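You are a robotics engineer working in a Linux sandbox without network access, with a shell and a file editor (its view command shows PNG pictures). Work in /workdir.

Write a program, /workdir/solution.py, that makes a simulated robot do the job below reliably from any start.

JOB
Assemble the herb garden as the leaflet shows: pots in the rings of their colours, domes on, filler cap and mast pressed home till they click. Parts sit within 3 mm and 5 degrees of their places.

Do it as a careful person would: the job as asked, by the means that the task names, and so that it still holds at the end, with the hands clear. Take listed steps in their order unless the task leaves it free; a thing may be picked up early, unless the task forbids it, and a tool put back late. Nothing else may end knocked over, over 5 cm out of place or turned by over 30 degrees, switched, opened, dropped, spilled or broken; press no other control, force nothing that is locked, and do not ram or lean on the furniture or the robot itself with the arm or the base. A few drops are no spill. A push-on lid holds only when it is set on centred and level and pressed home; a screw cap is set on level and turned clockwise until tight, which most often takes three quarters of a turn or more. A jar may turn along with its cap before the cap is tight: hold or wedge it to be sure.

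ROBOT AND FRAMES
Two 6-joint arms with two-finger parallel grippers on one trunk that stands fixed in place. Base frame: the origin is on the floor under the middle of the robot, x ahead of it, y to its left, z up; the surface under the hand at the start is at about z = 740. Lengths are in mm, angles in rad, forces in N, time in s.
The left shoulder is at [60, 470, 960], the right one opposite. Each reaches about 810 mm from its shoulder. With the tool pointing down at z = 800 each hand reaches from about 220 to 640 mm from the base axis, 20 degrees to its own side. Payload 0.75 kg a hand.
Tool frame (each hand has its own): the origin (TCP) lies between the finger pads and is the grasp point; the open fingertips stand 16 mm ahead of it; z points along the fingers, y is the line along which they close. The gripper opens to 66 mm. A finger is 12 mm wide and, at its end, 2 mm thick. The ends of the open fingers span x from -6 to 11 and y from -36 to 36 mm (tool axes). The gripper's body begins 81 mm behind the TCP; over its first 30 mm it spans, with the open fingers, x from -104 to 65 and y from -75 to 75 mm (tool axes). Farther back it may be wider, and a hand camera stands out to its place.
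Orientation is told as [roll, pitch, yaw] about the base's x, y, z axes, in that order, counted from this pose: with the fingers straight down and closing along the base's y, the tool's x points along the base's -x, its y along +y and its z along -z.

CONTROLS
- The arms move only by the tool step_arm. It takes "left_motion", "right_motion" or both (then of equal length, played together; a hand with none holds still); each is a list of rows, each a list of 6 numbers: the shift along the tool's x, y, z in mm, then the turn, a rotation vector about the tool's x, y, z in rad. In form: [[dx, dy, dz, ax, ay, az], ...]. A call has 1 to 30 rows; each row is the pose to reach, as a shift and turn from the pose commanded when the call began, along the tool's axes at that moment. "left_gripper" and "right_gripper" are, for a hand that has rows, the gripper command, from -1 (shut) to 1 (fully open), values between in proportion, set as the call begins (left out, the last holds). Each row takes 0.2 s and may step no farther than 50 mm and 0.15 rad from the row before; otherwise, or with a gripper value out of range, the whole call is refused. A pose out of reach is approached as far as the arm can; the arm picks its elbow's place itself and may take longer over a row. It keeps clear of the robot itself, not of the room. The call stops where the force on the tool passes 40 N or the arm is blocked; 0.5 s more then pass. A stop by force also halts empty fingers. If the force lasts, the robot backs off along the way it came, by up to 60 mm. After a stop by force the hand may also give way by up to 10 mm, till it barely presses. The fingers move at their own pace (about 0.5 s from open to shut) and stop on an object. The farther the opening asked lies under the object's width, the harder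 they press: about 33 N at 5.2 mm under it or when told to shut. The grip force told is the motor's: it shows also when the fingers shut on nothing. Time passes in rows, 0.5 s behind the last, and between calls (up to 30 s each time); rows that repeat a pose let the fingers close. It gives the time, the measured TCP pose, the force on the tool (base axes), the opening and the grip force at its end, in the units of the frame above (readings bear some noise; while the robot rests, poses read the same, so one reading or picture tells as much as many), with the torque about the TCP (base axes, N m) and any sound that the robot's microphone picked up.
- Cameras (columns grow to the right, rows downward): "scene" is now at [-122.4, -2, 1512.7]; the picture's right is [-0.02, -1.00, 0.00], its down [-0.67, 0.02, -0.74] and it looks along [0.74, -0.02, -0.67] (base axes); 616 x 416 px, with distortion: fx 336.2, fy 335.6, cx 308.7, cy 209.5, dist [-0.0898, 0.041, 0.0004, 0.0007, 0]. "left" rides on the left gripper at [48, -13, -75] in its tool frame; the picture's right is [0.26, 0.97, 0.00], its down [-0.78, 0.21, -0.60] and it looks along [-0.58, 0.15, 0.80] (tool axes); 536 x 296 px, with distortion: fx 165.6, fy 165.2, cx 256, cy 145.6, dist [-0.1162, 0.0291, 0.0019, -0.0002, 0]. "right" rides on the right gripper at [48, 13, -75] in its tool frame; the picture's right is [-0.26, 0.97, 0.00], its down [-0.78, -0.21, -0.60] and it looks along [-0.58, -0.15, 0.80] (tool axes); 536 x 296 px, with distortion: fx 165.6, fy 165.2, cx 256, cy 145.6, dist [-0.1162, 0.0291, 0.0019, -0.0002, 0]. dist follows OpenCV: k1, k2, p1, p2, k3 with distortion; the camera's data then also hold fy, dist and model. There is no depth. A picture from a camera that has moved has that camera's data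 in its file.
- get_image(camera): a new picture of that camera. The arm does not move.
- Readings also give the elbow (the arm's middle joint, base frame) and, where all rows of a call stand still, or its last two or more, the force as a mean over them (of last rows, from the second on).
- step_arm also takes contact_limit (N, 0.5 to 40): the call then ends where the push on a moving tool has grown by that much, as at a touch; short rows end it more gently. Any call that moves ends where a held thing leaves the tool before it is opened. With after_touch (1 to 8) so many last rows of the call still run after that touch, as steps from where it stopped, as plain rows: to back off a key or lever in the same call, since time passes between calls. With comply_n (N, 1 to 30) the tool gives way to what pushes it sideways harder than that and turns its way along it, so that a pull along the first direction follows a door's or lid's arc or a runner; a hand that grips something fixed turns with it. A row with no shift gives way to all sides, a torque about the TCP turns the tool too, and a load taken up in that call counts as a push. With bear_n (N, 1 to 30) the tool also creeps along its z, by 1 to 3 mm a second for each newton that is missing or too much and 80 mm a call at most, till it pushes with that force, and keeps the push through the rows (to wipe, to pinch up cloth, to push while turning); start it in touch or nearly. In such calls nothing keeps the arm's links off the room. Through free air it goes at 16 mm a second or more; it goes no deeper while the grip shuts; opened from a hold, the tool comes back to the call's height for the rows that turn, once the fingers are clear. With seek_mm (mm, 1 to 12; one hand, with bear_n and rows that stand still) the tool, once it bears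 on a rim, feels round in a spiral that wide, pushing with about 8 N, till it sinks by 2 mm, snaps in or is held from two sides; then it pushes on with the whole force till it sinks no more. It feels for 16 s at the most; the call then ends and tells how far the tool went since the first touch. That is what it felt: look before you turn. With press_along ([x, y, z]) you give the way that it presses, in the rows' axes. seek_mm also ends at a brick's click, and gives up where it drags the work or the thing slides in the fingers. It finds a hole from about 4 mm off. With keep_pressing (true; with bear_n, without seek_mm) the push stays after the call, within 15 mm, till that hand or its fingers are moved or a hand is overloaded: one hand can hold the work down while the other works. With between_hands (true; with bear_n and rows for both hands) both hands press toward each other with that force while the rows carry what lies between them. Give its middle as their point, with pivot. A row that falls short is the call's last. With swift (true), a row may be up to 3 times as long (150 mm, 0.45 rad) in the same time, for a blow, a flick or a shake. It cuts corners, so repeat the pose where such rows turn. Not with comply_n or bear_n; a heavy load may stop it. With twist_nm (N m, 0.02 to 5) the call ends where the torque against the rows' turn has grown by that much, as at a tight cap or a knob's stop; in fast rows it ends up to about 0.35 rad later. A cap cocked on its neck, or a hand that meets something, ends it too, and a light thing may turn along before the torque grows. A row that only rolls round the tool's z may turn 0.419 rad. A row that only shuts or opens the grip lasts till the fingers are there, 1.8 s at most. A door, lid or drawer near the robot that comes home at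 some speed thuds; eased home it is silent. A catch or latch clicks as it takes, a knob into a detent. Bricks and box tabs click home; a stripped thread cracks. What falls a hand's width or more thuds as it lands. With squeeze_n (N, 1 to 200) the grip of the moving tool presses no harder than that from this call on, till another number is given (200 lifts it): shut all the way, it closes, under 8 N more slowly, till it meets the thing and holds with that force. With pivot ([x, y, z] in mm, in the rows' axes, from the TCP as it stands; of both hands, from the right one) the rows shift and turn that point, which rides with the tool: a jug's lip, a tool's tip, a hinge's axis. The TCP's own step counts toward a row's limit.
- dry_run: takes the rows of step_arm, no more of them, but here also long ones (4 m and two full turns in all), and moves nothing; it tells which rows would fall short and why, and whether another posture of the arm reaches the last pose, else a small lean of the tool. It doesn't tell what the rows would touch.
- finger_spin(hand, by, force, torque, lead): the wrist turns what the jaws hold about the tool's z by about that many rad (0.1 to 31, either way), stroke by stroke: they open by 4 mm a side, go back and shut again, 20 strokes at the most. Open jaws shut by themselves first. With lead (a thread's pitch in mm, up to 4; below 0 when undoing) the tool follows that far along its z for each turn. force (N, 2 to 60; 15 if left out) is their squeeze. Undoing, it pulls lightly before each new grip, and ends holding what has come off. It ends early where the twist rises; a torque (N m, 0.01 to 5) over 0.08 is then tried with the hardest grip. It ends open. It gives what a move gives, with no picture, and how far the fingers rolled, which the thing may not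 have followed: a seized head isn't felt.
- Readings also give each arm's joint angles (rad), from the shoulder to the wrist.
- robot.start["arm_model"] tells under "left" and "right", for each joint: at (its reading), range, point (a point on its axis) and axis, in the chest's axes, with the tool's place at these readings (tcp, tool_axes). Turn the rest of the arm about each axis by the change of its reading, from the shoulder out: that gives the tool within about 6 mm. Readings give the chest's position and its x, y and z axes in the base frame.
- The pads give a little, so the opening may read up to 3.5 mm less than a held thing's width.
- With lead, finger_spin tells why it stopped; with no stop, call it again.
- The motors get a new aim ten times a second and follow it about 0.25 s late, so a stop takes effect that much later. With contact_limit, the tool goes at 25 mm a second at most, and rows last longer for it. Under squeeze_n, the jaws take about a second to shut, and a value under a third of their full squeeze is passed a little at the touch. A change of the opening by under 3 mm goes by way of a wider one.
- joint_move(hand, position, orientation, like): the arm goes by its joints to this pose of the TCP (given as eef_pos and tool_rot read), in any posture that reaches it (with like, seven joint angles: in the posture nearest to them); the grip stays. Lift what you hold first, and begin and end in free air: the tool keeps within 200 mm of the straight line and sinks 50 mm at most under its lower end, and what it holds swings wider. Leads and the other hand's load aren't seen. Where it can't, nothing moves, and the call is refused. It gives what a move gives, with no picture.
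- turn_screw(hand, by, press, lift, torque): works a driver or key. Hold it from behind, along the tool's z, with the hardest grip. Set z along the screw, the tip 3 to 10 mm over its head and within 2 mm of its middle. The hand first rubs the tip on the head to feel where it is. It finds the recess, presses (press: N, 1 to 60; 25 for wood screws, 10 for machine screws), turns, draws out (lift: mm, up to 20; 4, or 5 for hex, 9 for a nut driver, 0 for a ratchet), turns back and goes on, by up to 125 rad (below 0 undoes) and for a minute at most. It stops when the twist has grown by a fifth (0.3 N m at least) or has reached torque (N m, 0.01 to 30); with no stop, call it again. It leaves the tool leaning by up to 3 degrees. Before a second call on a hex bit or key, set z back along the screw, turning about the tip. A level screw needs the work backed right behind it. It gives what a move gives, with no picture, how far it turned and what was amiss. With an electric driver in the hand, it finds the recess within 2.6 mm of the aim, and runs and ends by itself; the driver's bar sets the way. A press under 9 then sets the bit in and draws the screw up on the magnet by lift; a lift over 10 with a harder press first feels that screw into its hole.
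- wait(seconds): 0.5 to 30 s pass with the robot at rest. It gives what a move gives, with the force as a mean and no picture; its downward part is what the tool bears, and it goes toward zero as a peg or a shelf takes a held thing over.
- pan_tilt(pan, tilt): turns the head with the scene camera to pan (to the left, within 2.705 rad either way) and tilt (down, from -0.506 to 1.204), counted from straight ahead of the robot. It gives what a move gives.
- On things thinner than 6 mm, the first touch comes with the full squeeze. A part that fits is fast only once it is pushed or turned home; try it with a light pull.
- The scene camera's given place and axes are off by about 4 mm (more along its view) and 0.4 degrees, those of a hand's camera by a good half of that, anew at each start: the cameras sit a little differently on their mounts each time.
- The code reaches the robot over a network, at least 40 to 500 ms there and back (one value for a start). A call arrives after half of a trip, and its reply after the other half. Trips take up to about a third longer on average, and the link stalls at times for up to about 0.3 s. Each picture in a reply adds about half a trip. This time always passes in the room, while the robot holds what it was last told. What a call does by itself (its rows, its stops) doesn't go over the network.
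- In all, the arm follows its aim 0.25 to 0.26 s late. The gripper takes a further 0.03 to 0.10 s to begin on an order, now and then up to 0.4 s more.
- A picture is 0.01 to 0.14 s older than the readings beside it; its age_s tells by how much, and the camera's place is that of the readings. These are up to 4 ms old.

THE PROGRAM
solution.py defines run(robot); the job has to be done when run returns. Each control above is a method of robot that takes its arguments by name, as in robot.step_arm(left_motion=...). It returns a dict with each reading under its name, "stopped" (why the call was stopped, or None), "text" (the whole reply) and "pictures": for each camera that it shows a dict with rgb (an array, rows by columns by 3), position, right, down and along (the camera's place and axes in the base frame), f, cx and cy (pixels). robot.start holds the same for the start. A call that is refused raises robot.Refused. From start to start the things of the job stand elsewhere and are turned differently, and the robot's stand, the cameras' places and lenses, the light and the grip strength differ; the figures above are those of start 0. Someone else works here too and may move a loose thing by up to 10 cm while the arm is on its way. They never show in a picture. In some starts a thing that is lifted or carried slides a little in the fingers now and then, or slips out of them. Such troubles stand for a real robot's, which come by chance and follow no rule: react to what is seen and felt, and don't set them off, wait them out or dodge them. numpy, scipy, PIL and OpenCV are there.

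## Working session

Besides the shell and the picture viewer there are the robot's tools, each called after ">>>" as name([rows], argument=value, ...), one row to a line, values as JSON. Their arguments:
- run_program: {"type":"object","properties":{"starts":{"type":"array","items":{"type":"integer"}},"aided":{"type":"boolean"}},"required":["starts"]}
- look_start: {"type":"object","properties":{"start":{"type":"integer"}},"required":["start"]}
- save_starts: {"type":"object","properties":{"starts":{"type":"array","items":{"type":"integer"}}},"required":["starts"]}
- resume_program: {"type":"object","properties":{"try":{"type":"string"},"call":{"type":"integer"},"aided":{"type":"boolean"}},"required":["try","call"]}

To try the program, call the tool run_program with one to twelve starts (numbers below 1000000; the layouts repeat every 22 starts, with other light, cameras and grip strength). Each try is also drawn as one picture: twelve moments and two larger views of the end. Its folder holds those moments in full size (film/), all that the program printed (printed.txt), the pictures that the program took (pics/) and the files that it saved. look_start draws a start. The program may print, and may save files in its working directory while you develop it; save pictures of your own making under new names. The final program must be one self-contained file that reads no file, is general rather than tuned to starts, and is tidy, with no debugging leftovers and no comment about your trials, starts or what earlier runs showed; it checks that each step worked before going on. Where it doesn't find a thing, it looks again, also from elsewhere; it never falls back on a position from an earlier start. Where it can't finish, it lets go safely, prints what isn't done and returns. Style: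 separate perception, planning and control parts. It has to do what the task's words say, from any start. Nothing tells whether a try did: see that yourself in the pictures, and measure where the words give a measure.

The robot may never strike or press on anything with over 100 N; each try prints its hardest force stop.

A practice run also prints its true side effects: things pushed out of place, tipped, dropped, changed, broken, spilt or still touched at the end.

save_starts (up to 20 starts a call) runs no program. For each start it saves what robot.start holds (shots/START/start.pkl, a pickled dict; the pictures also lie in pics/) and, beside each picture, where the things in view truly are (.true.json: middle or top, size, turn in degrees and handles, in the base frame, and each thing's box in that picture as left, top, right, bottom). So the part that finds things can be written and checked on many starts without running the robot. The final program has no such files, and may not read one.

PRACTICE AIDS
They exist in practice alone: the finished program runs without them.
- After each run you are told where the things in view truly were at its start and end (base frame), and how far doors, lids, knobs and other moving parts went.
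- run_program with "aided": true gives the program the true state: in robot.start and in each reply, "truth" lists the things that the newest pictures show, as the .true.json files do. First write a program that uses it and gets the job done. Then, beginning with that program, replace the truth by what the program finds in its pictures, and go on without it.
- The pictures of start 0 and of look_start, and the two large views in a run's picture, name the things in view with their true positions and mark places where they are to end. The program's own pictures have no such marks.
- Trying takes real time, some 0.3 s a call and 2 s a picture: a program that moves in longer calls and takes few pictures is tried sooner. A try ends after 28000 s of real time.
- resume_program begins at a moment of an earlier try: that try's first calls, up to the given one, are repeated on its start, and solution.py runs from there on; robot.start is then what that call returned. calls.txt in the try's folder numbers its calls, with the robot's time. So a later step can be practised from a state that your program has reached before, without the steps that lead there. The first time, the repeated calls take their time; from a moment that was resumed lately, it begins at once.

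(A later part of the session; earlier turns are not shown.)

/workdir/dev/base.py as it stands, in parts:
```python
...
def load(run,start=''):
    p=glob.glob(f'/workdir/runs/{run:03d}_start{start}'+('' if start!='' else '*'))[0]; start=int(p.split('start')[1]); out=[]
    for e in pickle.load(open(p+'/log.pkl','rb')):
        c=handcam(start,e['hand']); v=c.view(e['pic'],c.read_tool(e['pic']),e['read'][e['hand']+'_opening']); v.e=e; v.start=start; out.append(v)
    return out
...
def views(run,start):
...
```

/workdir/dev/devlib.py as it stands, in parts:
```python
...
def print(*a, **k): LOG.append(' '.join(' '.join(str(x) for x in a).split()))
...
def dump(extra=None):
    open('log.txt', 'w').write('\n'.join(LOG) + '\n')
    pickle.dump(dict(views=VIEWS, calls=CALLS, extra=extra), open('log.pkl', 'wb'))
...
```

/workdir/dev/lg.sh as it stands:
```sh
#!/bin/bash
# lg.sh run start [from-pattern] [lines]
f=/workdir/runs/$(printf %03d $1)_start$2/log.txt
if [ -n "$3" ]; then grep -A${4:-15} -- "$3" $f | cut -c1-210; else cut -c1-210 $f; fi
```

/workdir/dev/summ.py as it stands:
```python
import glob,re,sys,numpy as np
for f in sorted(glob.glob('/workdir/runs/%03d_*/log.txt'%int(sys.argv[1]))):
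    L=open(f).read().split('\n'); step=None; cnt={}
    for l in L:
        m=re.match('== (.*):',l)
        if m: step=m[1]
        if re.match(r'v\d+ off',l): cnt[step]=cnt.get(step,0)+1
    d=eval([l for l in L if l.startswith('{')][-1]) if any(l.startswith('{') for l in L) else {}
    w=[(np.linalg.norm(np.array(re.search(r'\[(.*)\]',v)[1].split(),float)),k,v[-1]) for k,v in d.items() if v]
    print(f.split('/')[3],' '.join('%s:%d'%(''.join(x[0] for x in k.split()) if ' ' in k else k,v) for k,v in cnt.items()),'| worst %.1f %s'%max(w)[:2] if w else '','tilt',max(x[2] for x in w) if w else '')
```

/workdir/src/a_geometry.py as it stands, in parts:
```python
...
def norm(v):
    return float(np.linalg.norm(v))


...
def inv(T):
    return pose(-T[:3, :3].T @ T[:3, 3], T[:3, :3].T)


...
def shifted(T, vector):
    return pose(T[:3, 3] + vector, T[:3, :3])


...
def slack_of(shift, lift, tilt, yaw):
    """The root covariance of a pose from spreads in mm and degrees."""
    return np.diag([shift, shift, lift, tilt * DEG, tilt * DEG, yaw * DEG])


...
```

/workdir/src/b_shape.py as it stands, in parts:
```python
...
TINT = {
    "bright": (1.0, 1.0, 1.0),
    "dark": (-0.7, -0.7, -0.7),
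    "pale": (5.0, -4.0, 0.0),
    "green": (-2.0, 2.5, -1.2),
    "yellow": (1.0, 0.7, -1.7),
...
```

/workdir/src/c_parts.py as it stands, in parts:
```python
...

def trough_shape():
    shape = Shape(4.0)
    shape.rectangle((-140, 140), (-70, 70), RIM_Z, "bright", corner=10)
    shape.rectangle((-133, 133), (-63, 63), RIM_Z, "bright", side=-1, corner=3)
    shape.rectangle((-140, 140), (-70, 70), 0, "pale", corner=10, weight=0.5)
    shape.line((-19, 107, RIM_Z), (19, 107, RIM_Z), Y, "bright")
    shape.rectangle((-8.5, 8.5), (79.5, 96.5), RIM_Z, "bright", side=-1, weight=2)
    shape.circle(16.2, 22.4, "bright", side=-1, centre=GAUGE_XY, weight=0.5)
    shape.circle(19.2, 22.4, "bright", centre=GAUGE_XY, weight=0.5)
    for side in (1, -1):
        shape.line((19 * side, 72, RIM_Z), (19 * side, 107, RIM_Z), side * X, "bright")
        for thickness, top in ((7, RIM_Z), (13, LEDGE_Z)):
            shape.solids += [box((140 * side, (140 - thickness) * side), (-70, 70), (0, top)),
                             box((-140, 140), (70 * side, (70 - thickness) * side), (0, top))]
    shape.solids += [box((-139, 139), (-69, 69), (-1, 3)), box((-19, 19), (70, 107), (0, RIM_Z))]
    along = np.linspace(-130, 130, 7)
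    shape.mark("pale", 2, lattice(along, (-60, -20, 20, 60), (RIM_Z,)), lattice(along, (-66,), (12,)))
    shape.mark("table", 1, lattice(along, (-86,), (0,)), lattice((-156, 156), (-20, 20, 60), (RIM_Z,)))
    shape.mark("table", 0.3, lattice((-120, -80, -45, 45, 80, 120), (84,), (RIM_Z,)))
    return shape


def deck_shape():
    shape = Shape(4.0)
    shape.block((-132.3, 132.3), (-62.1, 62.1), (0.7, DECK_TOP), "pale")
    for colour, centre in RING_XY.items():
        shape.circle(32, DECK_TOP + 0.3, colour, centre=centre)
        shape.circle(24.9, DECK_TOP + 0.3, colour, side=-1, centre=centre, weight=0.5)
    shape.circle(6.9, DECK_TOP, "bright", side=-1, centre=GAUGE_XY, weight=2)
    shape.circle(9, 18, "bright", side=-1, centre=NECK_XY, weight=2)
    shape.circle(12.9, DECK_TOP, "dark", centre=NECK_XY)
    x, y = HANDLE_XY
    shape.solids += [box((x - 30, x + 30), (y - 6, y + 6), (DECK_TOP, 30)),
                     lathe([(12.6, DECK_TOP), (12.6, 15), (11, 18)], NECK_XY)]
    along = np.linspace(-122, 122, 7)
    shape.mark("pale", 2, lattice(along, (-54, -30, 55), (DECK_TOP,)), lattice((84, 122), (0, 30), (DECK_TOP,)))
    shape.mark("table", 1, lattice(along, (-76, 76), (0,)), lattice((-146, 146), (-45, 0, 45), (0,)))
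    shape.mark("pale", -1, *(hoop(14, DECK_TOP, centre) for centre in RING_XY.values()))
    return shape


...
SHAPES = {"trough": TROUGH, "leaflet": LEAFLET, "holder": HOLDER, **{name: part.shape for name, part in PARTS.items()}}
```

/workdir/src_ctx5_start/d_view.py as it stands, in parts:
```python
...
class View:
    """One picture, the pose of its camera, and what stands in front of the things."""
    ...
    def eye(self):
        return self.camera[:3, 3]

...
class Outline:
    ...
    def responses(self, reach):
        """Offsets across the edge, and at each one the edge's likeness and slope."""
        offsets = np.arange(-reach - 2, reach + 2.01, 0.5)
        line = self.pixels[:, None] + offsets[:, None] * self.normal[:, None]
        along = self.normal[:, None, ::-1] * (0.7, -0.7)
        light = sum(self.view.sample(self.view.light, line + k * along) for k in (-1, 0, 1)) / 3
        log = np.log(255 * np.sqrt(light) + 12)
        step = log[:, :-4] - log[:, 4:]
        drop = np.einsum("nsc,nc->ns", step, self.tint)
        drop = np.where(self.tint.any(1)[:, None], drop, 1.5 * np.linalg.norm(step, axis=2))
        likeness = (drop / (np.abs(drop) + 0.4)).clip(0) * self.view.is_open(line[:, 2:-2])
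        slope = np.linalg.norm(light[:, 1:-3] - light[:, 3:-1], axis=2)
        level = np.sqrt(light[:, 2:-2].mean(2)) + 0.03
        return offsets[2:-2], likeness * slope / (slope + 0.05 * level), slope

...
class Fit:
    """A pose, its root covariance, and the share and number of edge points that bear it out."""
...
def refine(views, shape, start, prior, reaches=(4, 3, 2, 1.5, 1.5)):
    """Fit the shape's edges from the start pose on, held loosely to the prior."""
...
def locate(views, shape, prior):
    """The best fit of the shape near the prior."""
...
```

```bash
cd /workdir; python dev/summ.py 28; dev/lg.sh 28 319 "== mast" 150 | cut -c1-190 | head -130
```

```text
028_start313 float:6 deck:14 cap:9 gp:3 yp:4 pp:5 gd:5 yd:5 pd:8 mast:8 lamp:18 | worst 1.9 yellow pot tilt 2
028_start314 float:4 deck1:7 cap:6 gp:6 yp:10 pp:8 gd:12 yd:6 pd:10 mast:31 mast1:7 lamp:18 | worst 2.2 purple dome tilt 2
028_start315 float:6 deck:9 cap:5 gp:4 yp:5 pp:4 gd:7 yd:5 pd:3 mast:11 lamp:12 | worst 3.1 green pot tilt 2
028_start316 float:4 deck:5 cap:4 gp:6 yp:5 pp:5 gd:4 yd:4 pd:10 mast:13 lamp:31 lamp1:1 lamp2:1 lamp3:11 | worst 1.9 yellow dome tilt 2
028_start317 float:3 deck:14 cap:4 gp:4 yp:6 pp:4 gd:7 yd:7 pd:10 mast:10 lamp:14 | worst 3.0 purple pot tilt 2
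028_start318 float:24 float1:4 deck:5 cap:8 gp:3 yp:5 pp:5 gd:5 yd:6 pd:9 mast:11 lamp:10 | worst 1.7 yellow pot tilt 2
028_start319 float:13 deck:11 cap:6 gp:4 yp:8 pp:8 gd:8 yd:7 pd:5 mast:8 lamp1:3 lamp2:8 lamp3:11 lamp4:6 lamp5:8 | worst 3.0 green pot tilt 0
028_start320 float:27 deck:7 cap:5 gp:6 yp:4 pp:5 gd:9 yd:5 pd:6 mast:10 lamp1:7 | worst 2.2 purple dome tilt 2
028_start321 float:4 deck:27 deck1:12 cap:5 gp:4 yp:5 pp:10 gd:7 yd:7 pd:8 mast:12 lamp:7 | worst 2.1 green pot tilt 2
028_start322 float:4 deck:10 cap:4 gp:7 yp:6 pp:5 gd:9 yd:4 pd:5 mast:21 lamp:12 | worst 2.3 purple pot tilt 2
028_start323 float:23 deck1:11 cap:18 gp:4 yp:9 pp:17 gd:7 yd:7 pd:12 mast:9 lamp:12 lamp1:28 | worst 2.4 purple pot tilt 2
028_start324 float:6 deck:11 cap:4 gp:4 yp:6 pp:6 gd:10 yd:4 pd:4 mast:7 lamp:17 | worst 1.4 green pot tilt 2
== mast: call 486, t=1090
v216 close_in mast [ 1.01 -0.95 -0.97 -0.16 -0.1 0.32] lean 45 holder 1.00/79 | mast 0.87/96 | mast 0.95/104 | mast 0.85/112 | mast 0.85/112
v217 holds mast opening 15.2 tilt 1.2 slip [-0.27 -0.72 0.63] 0.3 mast 0.82/92
v218 holds mast opening 15.2 tilt 0.0 slip [ 0.43 0.15 -0.43] 0.2 mast 0.78/86 | mast 0.78/85
v219 off [ 0.07 -0.55 64.46] rot [-0.17 0.04 0.1 ] F [0.6, -0.3, 1.5] trough 0.79/140 | mast 0.81/102 TRUE [ 4.22 0.44 61. ] tilt 1
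v220 off [ 3.64 -0.73 62.24] rot [-0.44 0.3 -1.21] F [-0.2, 0.4, 0.0] trough 0.57/94 | mast 0.86/135 TRUE [ 4.22 0.44 60. ] tilt 1
v221 holds mast opening 15.2 tilt 0.7 slip [ 0.33 0.06 -0.19] 0.2 mast 0.76/81 | mast 0.75/80
v222 off [ 1.21 1.41 57.35] rot [-0.14 0.17 -0.39] F [0.7, 1.2, 0.5] trough 0.66/111 | mast 0.76/137 | mast 0.75/135 TRUE [ 2.24 1.47 55. ] tilt 1
v223 off [-0.99 -0.37 54.2 ] rot [0.03 0.05 0.08] F [1.4, 0.2, 2.0] trough 0.62/102 | mast 0.76/137 | mast 0.77/138 TRUE [ 0.2 -0.49 51. ] tilt 1
v224 off [ 0.57 0.21 52.08] rot [-0.01 0.13 0.08] F [1.1, 1.8, 1.9] trough 0.64/105 | mast 0.80/141 | mast 0.80/142 TRUE [ 1.22 0.49 49. ] tilt 1
v225 off [ 0.14 0.26 51.61] rot [ 0.1 0. -0.1] F [0.1, 2.1, 1.6] trough 0.80/146 | mast 0.72/107 | mast 0.73/110 TRUE [ 0.2 -0.49 48. ] tilt 1
v226 holds mast opening 15.1 tilt 0.6 slip [-0.05 -0.11 0.43] 0.7 mast 0.66/67 | mast 0.68/71
v227 off [-0.25 0.77 40.89] rot [-0.28 -0.17 -0.08] F [0.0, -1.2, 1.2] trough 0.81/146 | mast 0.65/93 | mast 0.65/93 TRUE [-0.8 -0.48 38. ] tilt 1
v228 holds mast opening 15.2 tilt 0.7 slip [-0.37 -0.08 -0.15] 0.1 mast 0.72/78 | mast 0.72/78
v229 off [3.89 1.6 5.77] rot [-1.77 0.08 0.02] F [-0.2, 0.3, 1.9] trough 0.82/147 | mast 0.54/81 | mast 0.53/78 TRUE [-0.78 0.52 2. ] tilt 1
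[524 step_arm] ['heard: snap']
== lamp: call 528, t=1175
v235 close_in lamp [-0.25 2.24 -1.2 -0.05 0.01 0.31] lean 43 lamp 0.73/138 | lamp 0.83/143 | lamp 0.70/108 | lamp 0.67/102 | lamp 0.72/112
v236 holds lamp opening 23.2 tilt 3.9 slip [ 1.55 -0.11 0.87] 1.5 lamp 0.66/74 | lamp 0.71/85
v237 holds lamp opening 23.2 tilt 3.4 slip [-1.46 -0.88 -0.38] 3.5 lamp 0.80/91 | lamp 0.91/111 | lamp 0.91/111
lamp, attempt 1: the mast is not where it was
SETBACK trough 0.44/51
v239 holds lamp opening 23.2 tilt 0.3 slip [-0.08 -0.09 -0.08] 0.3 lamp 0.85/108
== lamp1: call 556, t=1227
v240 search ['trough', 'holder'] missing []
v241 holds lamp opening 23.2 tilt 0.1 slip [ 0.23 0.08 -0.02] 0.2 lamp 0.89/107
v242 off [ 0.58 -2.43 43.69] rot [ 0.12 1.08 -1. ] F [0.5, 0.2, -0.1] trough 0.45/51 | mast 0.90/156 | lamp 0.90/180 TRUE [ 1.49 -2.02 43. ] tilt 1
v243 off [ 1.34 -3.07 42.57] rot [ 0.3 0.49 -1.12] F [-0.8, 0.3, 0.2] trough 0.51/133 | mast 0.78/88 | lamp 0.72/122 | lamp 0.73/121 TRUE [ 1.47 -3.02 41. ] tilt 1
v244 holds lamp opening 23.2 tilt 0.7 slip [ 0.02 -0.14 -0.06] 0.1 lamp 0.81/102
v245 off [ 1.37 -0.83 35.38] rot [0.22 0.29 0.43] F [0.2, -2.1, 1.9] trough 0.51/133 | mast 0.76/85 | lamp 0.72/124 | lamp 0.73/125 TRUE [ 2.52 -0.04 34. ] tilt 1
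lamp, attempt 2: the mast is not where it was
SETBACK trough 0.33/62
v247 holds lamp opening 23.2 tilt 0.8 slip [0.16 0.47 0.02] 0.3 lamp 0.90/106
== lamp2: call 577, t=1276
v248 search ['trough', 'holder'] missing []
v249 holds lamp opening 23.2 tilt 0.5 slip [-0.05 -0.21 -0.01] 0.3 lamp 0.89/109
v250 off [ 1.99 -0.02 47.77] rot [-0.26 0.23 -0.89] F [2.5, -6.5, 0.1] trough 0.53/73 | mast 0.90/136 | lamp 0.93/173 TRUE [ 2.52 -0.04 47. ] tilt 1
v251 off [ 3.43 -0.86 49.67] rot [-0.6 0.87 -0.39] F [2.3, -4.8, -0.6] trough 0.60/80 | mast 0.83/117 | lamp 0.69/101 | lamp 0.73/107 TRUE [ 2.52 -0.04 48. ] tilt 1
v252 holds lamp opening 23.2 tilt 0.4 slip [-0.08 0.16 -0.09] 0.2 lamp 0.84/103
v253 off [-1.61 -0.27 36.06] rot [ 0.48 -0.11 0.14] F [3.1, -5.5, -0.2] trough 0.60/80 | mast 0.84/113 | lamp 0.55/84 | lamp 0.56/87 TRUE [-2.48 0.05 34. ] tilt 2
v254 off [-0.4 -0.64 31.61] rot [ 0.25 -0.12 -0.14] F [1.4, -4.2, 1.7] trough 0.58/78 | mast 0.76/100 | lamp 0.54/84 | lamp 0.55/88 TRUE [-1.48 0.03 29. ] tilt 1
v255 off [-1.32 -0.28 30.14] rot [ 0.39 -0.25 -0.49] F [0.4, -1.9, 0.6] trough 0.62/41 | mast 0.87/139 | lamp 0.87/174 TRUE [-1.48 0.03 29. ] tilt 1
v256 off [-0.56 0.97 34.98] rot [-0.44 -0.23 -0.17] F [0.0, -1.7, 1.0] trough 0.59/37 | mast 0.82/125 | lamp 0.81/160 TRUE [-1.44 2.03 34. ] tilt 1
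v257 off [-0.03 0.73 34.73] rot [-0.34 -0.17 -0.01] F [-2.0, 3.4, -1.9] trough 0.59/37 | mast 0.81/123 | lamp 0.83/165 TRUE [-0.46 1.01 33. ] tilt 1
v258 off [-0.63 0.86 33.87] rot [-0.29 -0.36 0.01] F [-2.6, 4.4, -1.8] trough 0.48/109 | mast 0.76/84 | lamp 0.75/128 | lamp 0.75/128 TRUE [-0.46 1.01 33. ] tilt 1
v259 holds lamp opening 23.2 tilt 2.1 slip [ 0.16 -0.2 -0.06] 1.0 lamp 0.80/101 | lamp 0.79/100
lamp, attempt 3: the mast is not where it was
SETBACK trough 0.37/70
v261 holds lamp opening 23.2 tilt 3.7 slip [-0.08 -0.27 -0.14] 1.5 lamp 0.80/101
v262 holds lamp opening 23.2 tilt 3.6 slip [ 0.06 0.37 -0.1 ] 0.0 lamp 0.82/99
put down [('lamp', '(480 414 756) tilt 90')] lean 49
== lamp3: call 615, t=1370
v263 search ['trough', 'holder', 'lamp'] missing []
v264 search ['lamp'] missing ['lamp']
inspected lamp [469.81 400.26 755. ] (489 434 740) tilt 0 TRUE [([471.0, 402.0, 755.0], 0)]
v268 close_in lamp [-0.37 1.22 -0.79 -0.27 -0.13 0.38] lean 45 lamp 0.79/137 | lamp 0.85/153 | lamp 0.84/137 | lamp 0.83/132
v269 holds lamp opening 23.4 tilt 0.8 slip [-0.06 -0.01 0.18] 0.4 lamp 0.94/110
v270 holds lamp opening 23.4 tilt 0.5 slip [ 0.25 -0.27 -0.5 ] 0.1 lamp 0.92/107
v271 off [ 1.62 0.12 51.3 ] rot [-0.35 0.55 -0.96] F [3.1, -6.9, -0.4] trough 0.50/60 | mast 0.85/125 | lamp 0.92/174 TRUE [ 3.52 -0.06 50. ] tilt 0
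v272 off [ 2.95 -1.38 52.83] rot [-0.38 0.41 -1.06] F [1.2, -4.5, -0.2] trough 0.60/86 | mast 0.88/119 | lamp 0.74/107 | lamp 0.75/109 TRUE [ 2.51 -1.04 52. ] tilt 0
v273 holds lamp opening 23.4 tilt 0.2 slip [ 0.05 -0.04 -0.15] 0.1 lamp 0.93/108
v274 off [-0.15 -1.08 40.92] rot [-0.09 0.06 -0.43] F [1.5, -2.1, 1.3] trough 0.59/84 | mast 0.82/105 | lamp 0.59/92 | lamp 0.57/82 TRUE [-0.48 0.01 39. ] tilt 1
v275 off [ 0. 0.26 34.38] rot [ 0.1 -0.19 0.23] F [-0.3, -1.3, 1.6] trough 0.60/85 | mast 0.81/101 | lamp 0.55/83 | lamp 0.55/84 TRUE [ 0.54 1. 33. ] tilt 1
v276 off [-0.8 0.31 32.17] rot [0.21 0.1 0.31] F [0.2, 0.3, 0.3] trough 0.46/54 | mast 0.84/142 | lamp 0.88/168 TRUE [-0.46 1.01 31. ] tilt 1
v277 holds lamp opening 23.4 tilt 0.6 slip [ 0.08 -0.11 0.04] 0.0 lamp 0.90/107
v278 off [-0.68 -0.72 18.47] rot [0.08 0.47 0.23] F [2.6, -3.0, 0.7] trough 0.54/52 | mast 0.80/133 | lamp 0.89/160 TRUE [-0.48 0.01 17. ] tilt 1
v279 holds lamp opening 23.4 tilt 1.1 slip [-0.04 0.11 -0.01] 0.1 lamp 0.94/109
v280 off [-0.75 -0.07 3.76] rot [ 0.03 -0.28 0.23] F [2.1, -0.7, 1.6] trough 0.57/44 | mast 0.86/111 | lamp 0.94/156 TRUE [-0.48 0.01 2. ] tilt 2
[651 step_arm] ['heard: pop']
v281 off [ 0.39 -0.61 41.61] rot [-0.09 -0.04 -0.09] F [0.4, -2.9, 0.5] trough 0.47/57 | mast 0.83/150 | lamp 0.88/171 TRUE [ 0.52 -0. 41. ] tilt 1
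v282 off [-0.55 -0.95 32.88] rot [ 0.02 0.06 -0.11] F [0.4, -1.5, 1.0] trough 0.52/55 | mast 0.81/145 | lamp 0.88/167 TRUE [-0.48 0.01 32. ] tilt 1
v283 off [-0.8 -0.65 31.93] rot [ 0.07 0.06 -0.09] F [-0.4, -0.3, 0.2] trough 0.51/53 | mast 0.83/146 | lamp 0.87/166 TRUE [-0.48 0.01 31. ] tilt 1
v284 off [-0.26 0.58 32.37] rot [0.05 0.01 0.05] F [0.6, -1.6, 0.5] trough 0.48/51 | mast 0.87/142 | lamp 0.88/167 TRUE [ 0.54 1. 31. ] tilt 1
lamp, attempt 4: the mast is not where it was
SETBACK trough 0.39/74
v286 holds lamp opening 23.4 tilt 1.1 slip [-0.01 -0.45 0.03] 0.1 lamp 0.81/97
== lamp4: call 669, t=1500
v287 search ['trough', 'holder'] missing []
v288 holds lamp opening 23.4 tilt 0.9 slip [ 0.04 -0.07 -0.09] 0.2 lamp 0.90/105
v289 off [ 1.23 -1.24 52.13] rot [-0.56 0.65 -0.4 ] F [4.0, -7.3, 0.2] trough 0.47/56 | mast 0.93/160 | lamp 0.93/177 TRUE [ 2.51 -1.04 51. ] tilt 0
v290 off [ 1.94 -1.98 53.59] rot [-0.71 -0. -0.47] F [2.2, -5.1, -1.1] trough 0.62/89 | mast 0.82/111 | lamp 0.73/104 | lamp 0.75/108 TRUE [ 1.51 -1.02 52. ] tilt 0
v291 holds lamp opening 23.4 tilt 0.3 slip [ 0.04 0.06 -0.07] 0.1 lamp 0.91/104
v292 off [-0.72 0.7 40.52] rot [ 0.16 -0.06 0.39] F [0.2, -1.6, 0.8] trough 0.61/87 | mast 0.85/112 | lamp 0.59/87 | lamp 0.59/87 TRUE [-0.46 1.01 39. ] tilt 1
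v293 off [-1.61 -0.16 28.67] rot [0.72 0.13 0.26] F [2.5, -5.9, 0.2] trough 0.62/87 | mast 0.86/109 | lamp 0.57/91 | lamp 0.55/89 TRUE [-1.46 1.03 27. ] tilt 1
v294 off [-1.24 1.5 36.89] rot [-0.21 -0.25 0.15] F [1.4, -4.3, 1.4] trough 0.61/87 | mast 0.84/109 | lamp 0.57/86 | lamp 0.57/86 TRUE [-1.44 2.03 35. ] tilt 1
v295 off [ 0.51 -0.41 35.28] rot [-0.25 -0.13 0.06] F [0.1, -1.7, 1.7] trough 0.62/87 | mast 0.86/109 | lamp 0.54/83 | lamp 0.54/83 TRUE [ 0.52 -0. 34. ] tilt 1
lamp, attempt 5: the mast is not where it was
SETBACK trough 0.42/45
v297 holds lamp opening 23.4 tilt 0.3 slip [ 0.07 -0.35 0.07] 0.1 lamp 0.80/98
== lamp5: call 696, t=1560
v298 search ['trough', 'holder'] missing []
v299 holds lamp opening 23.4 tilt 0.4 slip [-0.03 0.03 -0.01] 0.3 lamp 0.90/107
v300 off [ 0.6 -0.78 52.9 ] rot [-0.71 0.18 -0.83] F [1.5, -5.5, -1.3] trough 0.46/61 | mast 0.89/137 | lamp 0.94/172 TRUE [ 1.51 -1.02 52. ] tilt 0
v301 off [ 0.89 -0.87 54.3 ] rot [-0.63 -0.51 -1.02] F [1.4, -3.8, -1.3] trough 0.60/89 | mast 0.86/120 | lamp 0.71/95 | lamp 0.75/99 TRUE [ 0.52 -0. 53. ] tilt 1
v302 holds lamp opening 23.3 tilt 0.5 slip [-0.03 0.08 -0.01] 0.1 lamp 0.92/108
v303 off [ 0.63 0.94 41.33] rot [-0.3 -0.16 0.02] F [-0.9, 0.4, -0.4] trough 0.58/84 | mast 0.85/118 | lamp 0.62/89 | lamp 0.62/90 TRUE [ 0.56 2. 40. ] tilt 1
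v304 off [-0.62 0.67 34.49] rot [-0.02 -0.04 0.32] F [1.3, -1.5, 0.6] trough 0.60/87 | mast 0.83/108 | lamp 0.56/82 | lamp 0.57/87 TRUE [-0.46 1.01 33. ] tilt 1
v305 off [-0.69 -0.87 29. ] rot [0.52 0.3 0. ] F [4.0, -6.7, 0.6] trough 0.57/84 | mast 0.86/112 | lamp 0.55/80 | lamp 0.56/83 TRUE [-0.48 0.01 28. ] tilt 1
v306 off [-0.75 -1.21 34.02] rot [-0.01 0.01 -0.14] F [2.2, -5.6, 1.1] trough 0.59/86 | mast 0.87/117 | lamp 0.61/92 | lamp 0.62/95 TRUE [-0.48 0.01 33. ] tilt 1
v307 off [ 0.24 1.39 35.23] rot [-0.28 -0.08 -0.19] F [0.7, -0.7, 1.0] trough 0.60/88 | mast 0.87/119 | lamp 0.61/92 | lamp 0.61/91 TRUE [ 0.56 2. 34. ] tilt 0
v308 off [ 0.54 0.38 33.66] rot [-0.2 -0.06 0.03] F [-0.5, 1.1, -0.9] trough 0.60/88 | mast 0.85/115 | lamp 0.60/90 | lamp 0.59/88 TRUE [ 0.54 1. 33. ] tilt 1
lamp, attempt 6: the mast is not where it was
SETBACK trough 0.43/45
v310 holds lamp opening 23.3 tilt 0.4 slip [-0. -0.02 0.02] 0.2 lamp 0.81/101
v311 holds lamp opening 23.3 tilt 0.6 slip [0.04 0.04 0.02] 0.1 lamp 0.89/106
put down [('lamp', '(480 414 756) tilt 90')] lean 46
Not done: lamp, a catch is open
{'float': 'TRUE [-0.77 0.7 -0. ] tilt 0', 'deck': 'TRUE [-1.3 1.52 0. ] tilt 0', 'cap': 'TRUE [-0.78 0.69 0.2 ] tilt 0', 'green pot': 'TRUE [-2.06 2.14 -0.5 ] tilt 0', 'yellow pot': 'TRUE [-
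real 3197 s
```

```bash
cd /workdir/dev; cat vf.py; python vf.py 28 319 238 246 243 260 all
```

```text
# vf.py run start idx... [crop-part] : draws the last fit of each thing in those views
from base import *
run,start=int(sys.argv[1]),int(sys.argv[2]); V=views(run,start); ims=[];lab=[]
idx=[int(a) for a in sys.argv[3:] if a.lstrip('-').isdigit()]; opt=[a for a in sys.argv[3:] if not a.lstrip('-').isdigit()]
for i in idx:
    v=V[i]; last={}
    for n,T,s,c,p in v.e.get('fits',[]): last[n]=T
    items=[(SHAPES[n],T) for n,T in last.items() if not opt or opt[0]=='all' or n in opt[0].split(',')]
    ims.append(draw(v,items,scale=5,rot180=False,crop=bool(opt) and opt[0]!='all')); lab.append(f'{i} {v.hand}')
    if 'raw' in opt:
        o=[Outline(v,s,T).pixels for s,T in items]; a=np.vstack(o); lo=((a.min(0)-15).clip(0)*5).astype(int); hi=((a.max(0)+15)*5).astype(int)
        ims.append(cv2.resize((255*(v.rgb/255)**0.6).astype(np.uint8),None,fx=5,fy=5,interpolation=cv2.INTER_CUBIC)[lo[1]:hi[1],lo[0]:hi[0],::-1].copy()); lab.append('raw')
n=len(ims); cols=1 if n==1 else 2 if n<=6 else 3 if n<=9 else 4
montage(ims,cols,cell=(1600//cols,int(1600//cols*0.62)),labels=lab)
```

View /workdir/m.png

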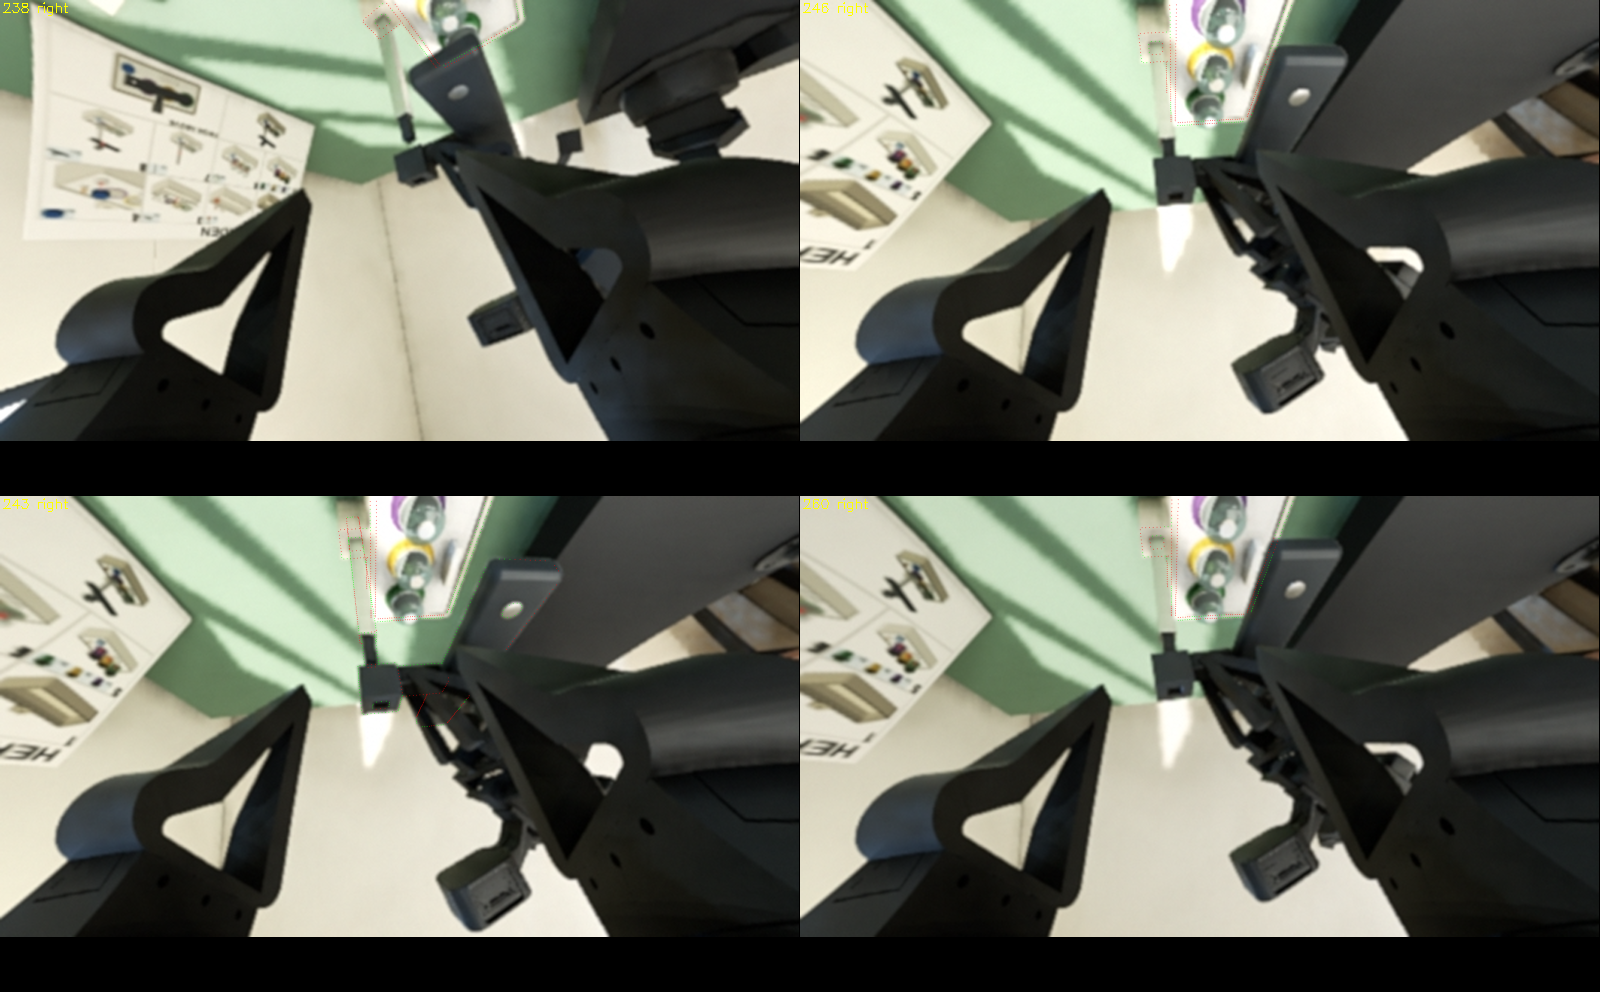

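```bash
cd /workdir/dev; python vf.py 28 319 238 246 220 trough raw
```

```text
(no output)
```

View /workdir/m.png

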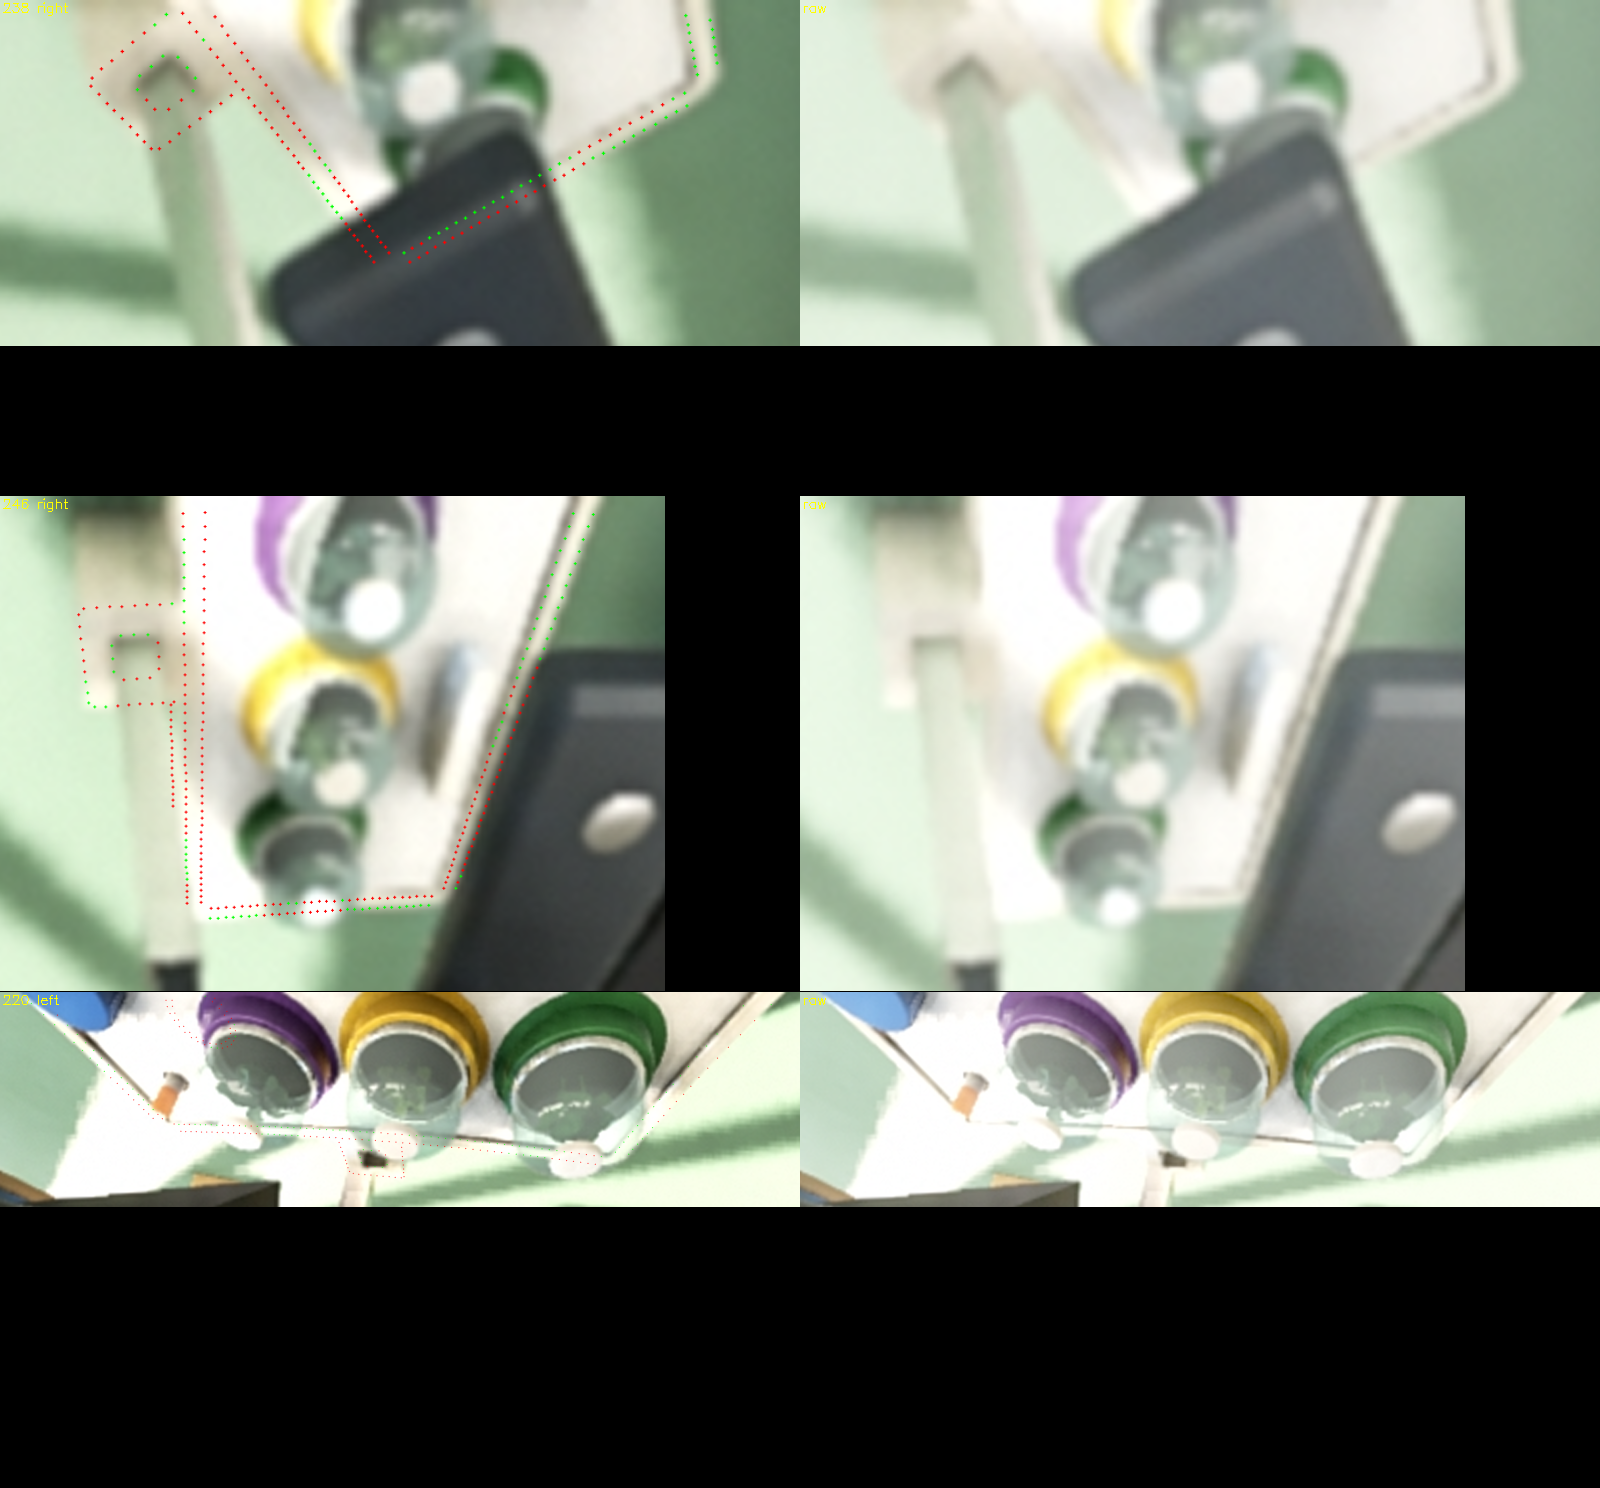

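```bash
cd /workdir/dev; cat > w1.py <<'E'
from base import *
# collect trough sightings
out=[]
rng=np.random.default_rng(0)
for run,starts in ((28,range(313,325)),(27,range(301,313))):
  for s in starts:
    V=views(run,s)
    for i,v in enumerate(V):
        f=[f for f in v.e.get('fits',[]) if f[0]=='trough']
        if v.hand=='scene' or not f or 'trough' not in v.W: continue
        n,T,sup,c,p=f[-1]
        if norm((T-v.W['trough'])[:3,3])>12: continue
        if sup<0.6 or rng.uniform()<0.08:
            scr=[(nn,TT) for nn,TT in v.W.items() if nn!='trough']
            out.append(dict(run=run,s=s,i=i,tag=v.tag,pic=v.e['pic'],camera=v.camera,blocked=v.blocked,tool=v.tool,T=T,sup=sup,c=c,prior=p,scr=scr,W=v.W['trough']))
pickle.dump(out,open('/tmp/tr.pkl','wb')); print(len(out))
import collections
D=collections.defaultdict(list)
for o in out:
    if o['sup']<0.6: D[o['tag'],o['s']].append(o['sup'])
for k,v in sorted(D.items()): print(k,len(v),'%.2f'%min(v),end='; ')
E
time python w1.py
```

```text
301
('calibration', 306) 1 0.34; ('calibration', 313) 3 0.49; ('calibration', 319) 3 0.55; ('cap', 304) 15 0.47; ('drawing', 306) 3 0.55; ('drawing', 312) 2 0.50; ('drawing', 313) 1 0.59; ('drawing', 317) 1 0.59; ('lamp', 301) 2 0.53; ('lamp', 306) 4 0.56; ('lamp', 310) 1 0.59; ('lamp', 316) 4 0.45; ('lamp', 317) 4 0.54; ('lamp', 319) 34 0.33; ('mast', 313) 2 0.55; ('mast', 319) 1 0.57; 
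real	1m27.426s
user	2m17.215s
sys	0m10.865s
```

```bash
cd /workdir; dev/lg.sh 28 313 | head -8 | cut -c1-600; grep -m1 -B1 -A3 "^cal\|SETBACK" runs/028_start313/log.txt | cut -c1-400; cd dev; cat > w2.py <<'E'
from base import *
O=pickle.load(open('/tmp/tr.pkl','rb'))
print([(o['s'],o['i'],round(o['sup'],2),o['c']) for o in O if o['tag'] in('calibration','drawing') and o['sup']<0.62])
E
python w2.py; python vf.py 28 313 1 2 3 4 5 6 7 8 9 all
```

```text
== calibration: call 2, t=4
v0 search all missing []
calibration, attempt 1: the hands' cameras do not make out the trough
SETBACK trough 0.60/256 | trough 0.49/171 | trough 0.49/231 | trough 0.68/245 | trough 0.53/234 | trough 0.90/402 | trough 0.78/319 | trough 0.91/322 | trough 0.86/358 | trough 0.93/375 | trough 0.88/482
== calibration1: call 29, t=76
v12 search ['trough', 'holder'] missing []
cal [array([-0.19, 0.11, -0.22, 0.52, -1.9 , 4.68]), array([ 0.23, -0.48, 0.29, -0.03, -2.16, 4.37])] trough 0.64/271 | trough 0.63/231 | trough 0.39/195 | trough 0.59/239 | trough 0.70/292 | trough 0.88/396 | 
== float: call 53, t=138
v0 search all missing []
calibration, attempt 1: the hands' cameras do not make out the trough
SETBACK trough 0.60/256 | trough 0.49/171 | trough 0.49/231 | trough 0.68/245 | trough 0.53/234 | trough 0.90/402 | trough 0.78/319 | trough 0.91/322 | trough 0.86/358 | trough 0.93/375 | trough 0.88/482
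== calibration1: call 29, t=76
v12 search ['trough', 'holder'] missing []
[(313, 2, 0.49, 171), (313, 5, 0.53, 234), (313, 16, 0.59, 239), (313, 40, 0.59, 67), (317, 26, 0.59, 82), (319, 4, 0.59, 231), (319, 9, 0.59, 231), (319, 11, 0.55, 236), (306, 7, 0.34, 131), (306, 28, 0.55, 83), (306, 29, 0.59, 92), (306, 30, 0.56, 84), (312, 42, 0.56, 85), (312, 43, 0.5, 73)]
```

View /workdir/m.png

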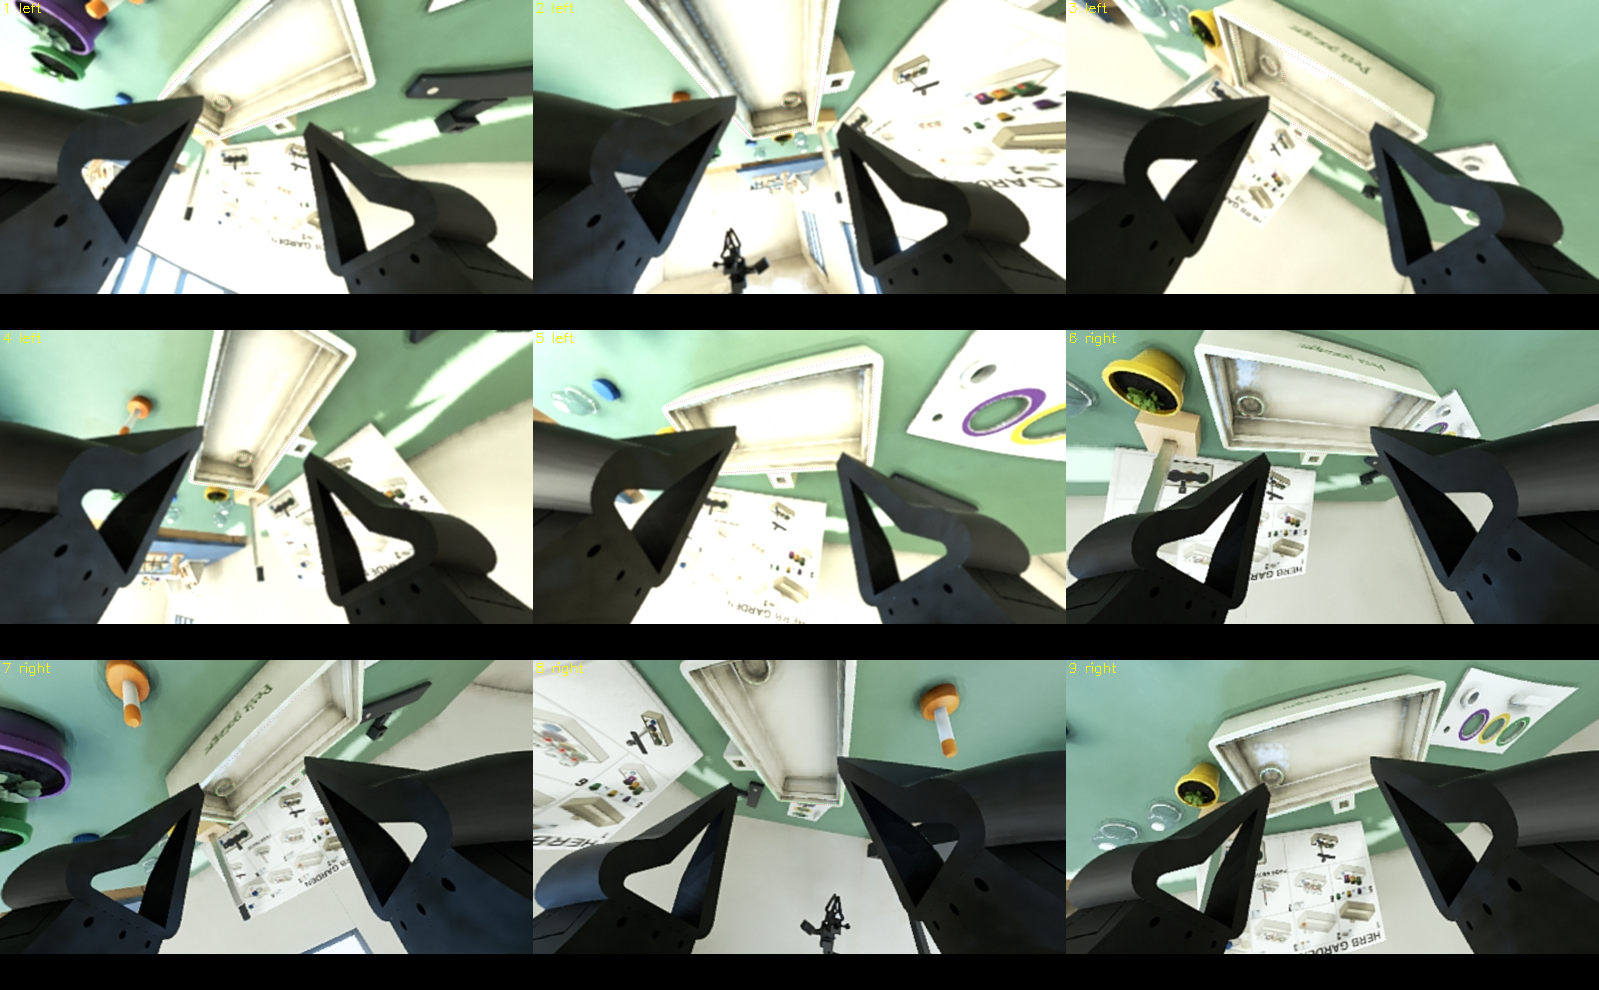

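```bash
cd /workdir/dev; cat > w3.py <<'E'
from base import *
O=pickle.load(open('/tmp/tr.pkl','rb'))
V=views(28,313)
for i in (1,2,3,4,5,13,14,15,16,17):
    v=V[i]; n,T,sup,c,p=v.e['fits'][-1]
    O.append(dict(run=28,s=313,i=i,tag='calibration',pic=v.e['pic'],camera=v.camera,blocked=v.blocked,tool=v.tool,T=T,sup=sup,c=c,prior=p,scr=[(nn,TT) for nn,TT in v.W.items() if nn!='trough'],W=v.W.get('trough')))
src=open('/workdir/src/d_view.py').read()
def variant(logexpr, sat=False, tint=None):
    s=src.replace('log = np.log(255 * np.sqrt(light) + 12)', logexpr)
    exec(s,globals())
    TINT['rim']=tint or TINT['bright']
    c=open('/workdir/src/c_parts.py').read(); c=c[c.index('def trough_shape'):c.index('def deck_shape')]
    c=c.replace('RIM_Z, "bright", corner=10','RIM_Z, "rim", corner=10').replace('Y, "bright")','Y, "rim")').replace('side * X, "bright")','side * X, "rim")')
    exec(c,globals()); return trough_shape()
def test(name,shape):
    right=[];wrong=[];rng=np.random.default_rng(1)
    for o in O:
        v=View(o['pic'],o['camera']); v.blocked=o['blocked']; D=o['T']@inv(o['W']) if o['W'] is not None else np.eye(4)
        v.screens=[(SHAPES[n],D@T) for n,T in o['scr']]
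        f=refine([v],shape,o['T'],Fit(o['T'],slack_of(3,2,.7,1))); right.append(f.support)
        if rng.uniform()<0.3:
            a=rng.uniform(0,6.28); T=shifted(o['T'],rng.uniform(30,80)*np.array([np.cos(a),np.sin(a),0]))
            f=locate([v],shape,Fit(T,slack_of(3.6,2,.7,1.2))); wrong.append(f.support if f.count>20 else 0)
    right=np.array(right); wrong=np.array(wrong)
    print('%-22s right pct 0/2/5/15/50'%name,np.percentile(right,[0,2,5,15,50]),'wrong 50/80/95/100',np.percentile(wrong,[50,80,95,100]),'313:',right[-10:],flush=True)
base='log = np.log(255 * np.sqrt(light) + 12)'
for name,e,t in [('base',base,None),('sq .4',base+' + 0.4*((np.sqrt(light)-0.745)/0.255).clip(0)**2',None),('sq .8',base+' + 0.8*((np.sqrt(light)-0.745)/0.255).clip(0)**2',None),
   ('pow .6',base+' + 0.6*light**6',None),('logit .25',base+' -0.25*np.log(262-255*np.sqrt(light))',None),('rim',base,(4,-1.5,.7)),('pow .6 rim',base+' + 0.6*light**6',(4,-1.5,.7)),('pow .6 rim2',base+' + 0.6*light**6',(2.5,-0.5,.8))]:
    test(name,variant(e,tint=t))
E
time python w3.py
```

```text
base                   right pct 0/2/5/15/50 [0.34 0.41 0.47 0.57 0.87] wrong 50/80/95/100 [0.19 0.38 0.52 0.79] 313: [0.6  0.5  0.48 0.68 0.53 0.64 0.63 0.38 0.6  0.71]
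sq .4                  right pct 0/2/5/15/50 [0.37 0.44 0.5  0.58 0.87] wrong 50/80/95/100 [0.18 0.4  0.53 0.79] 313: [0.57 0.5  0.52 0.68 0.5  0.64 0.63 0.41 0.61 0.77]
sq .8                  right pct 0/2/5/15/50 [0.4  0.45 0.5  0.58 0.88] wrong 50/80/95/100 [0.2  0.41 0.55 0.78] 313: [0.55 0.5  0.53 0.68 0.45 0.63 0.64 0.41 0.61 0.8 ]
pow .6                 right pct 0/2/5/15/50 [0.37 0.44 0.5  0.58 0.88] wrong 50/80/95/100 [0.19 0.41 0.53 0.78] 313: [0.58 0.5  0.53 0.68 0.47 0.65 0.62 0.41 0.61 0.81]
logit .25              right pct 0/2/5/15/50 [0.37 0.45 0.51 0.59 0.88] wrong 50/80/95/100 [0.2  0.4  0.54 0.78] 313: [0.6  0.51 0.53 0.68 0.53 0.65 0.63 0.41 0.61 0.78]
rim                    right pct 0/2/5/15/50 [0.36 0.43 0.48 0.57 0.87] wrong 50/80/95/100 [0.19 0.39 0.55 0.78] 313: [0.6  0.48 0.48 0.68 0.53 0.64 0.62 0.37 0.61 0.72]
Still running in the background as job /tmp/bash_jobs.1000/bb7b2629a339 (pid 9901).
```

```bash
kill -- -$(cat /tmp/bash_jobs.1000/bb7b2629a339/pid); cd /workdir/dev; python vf.py 28 313 2 3 5 15 trough
```

```text
(no output)
```

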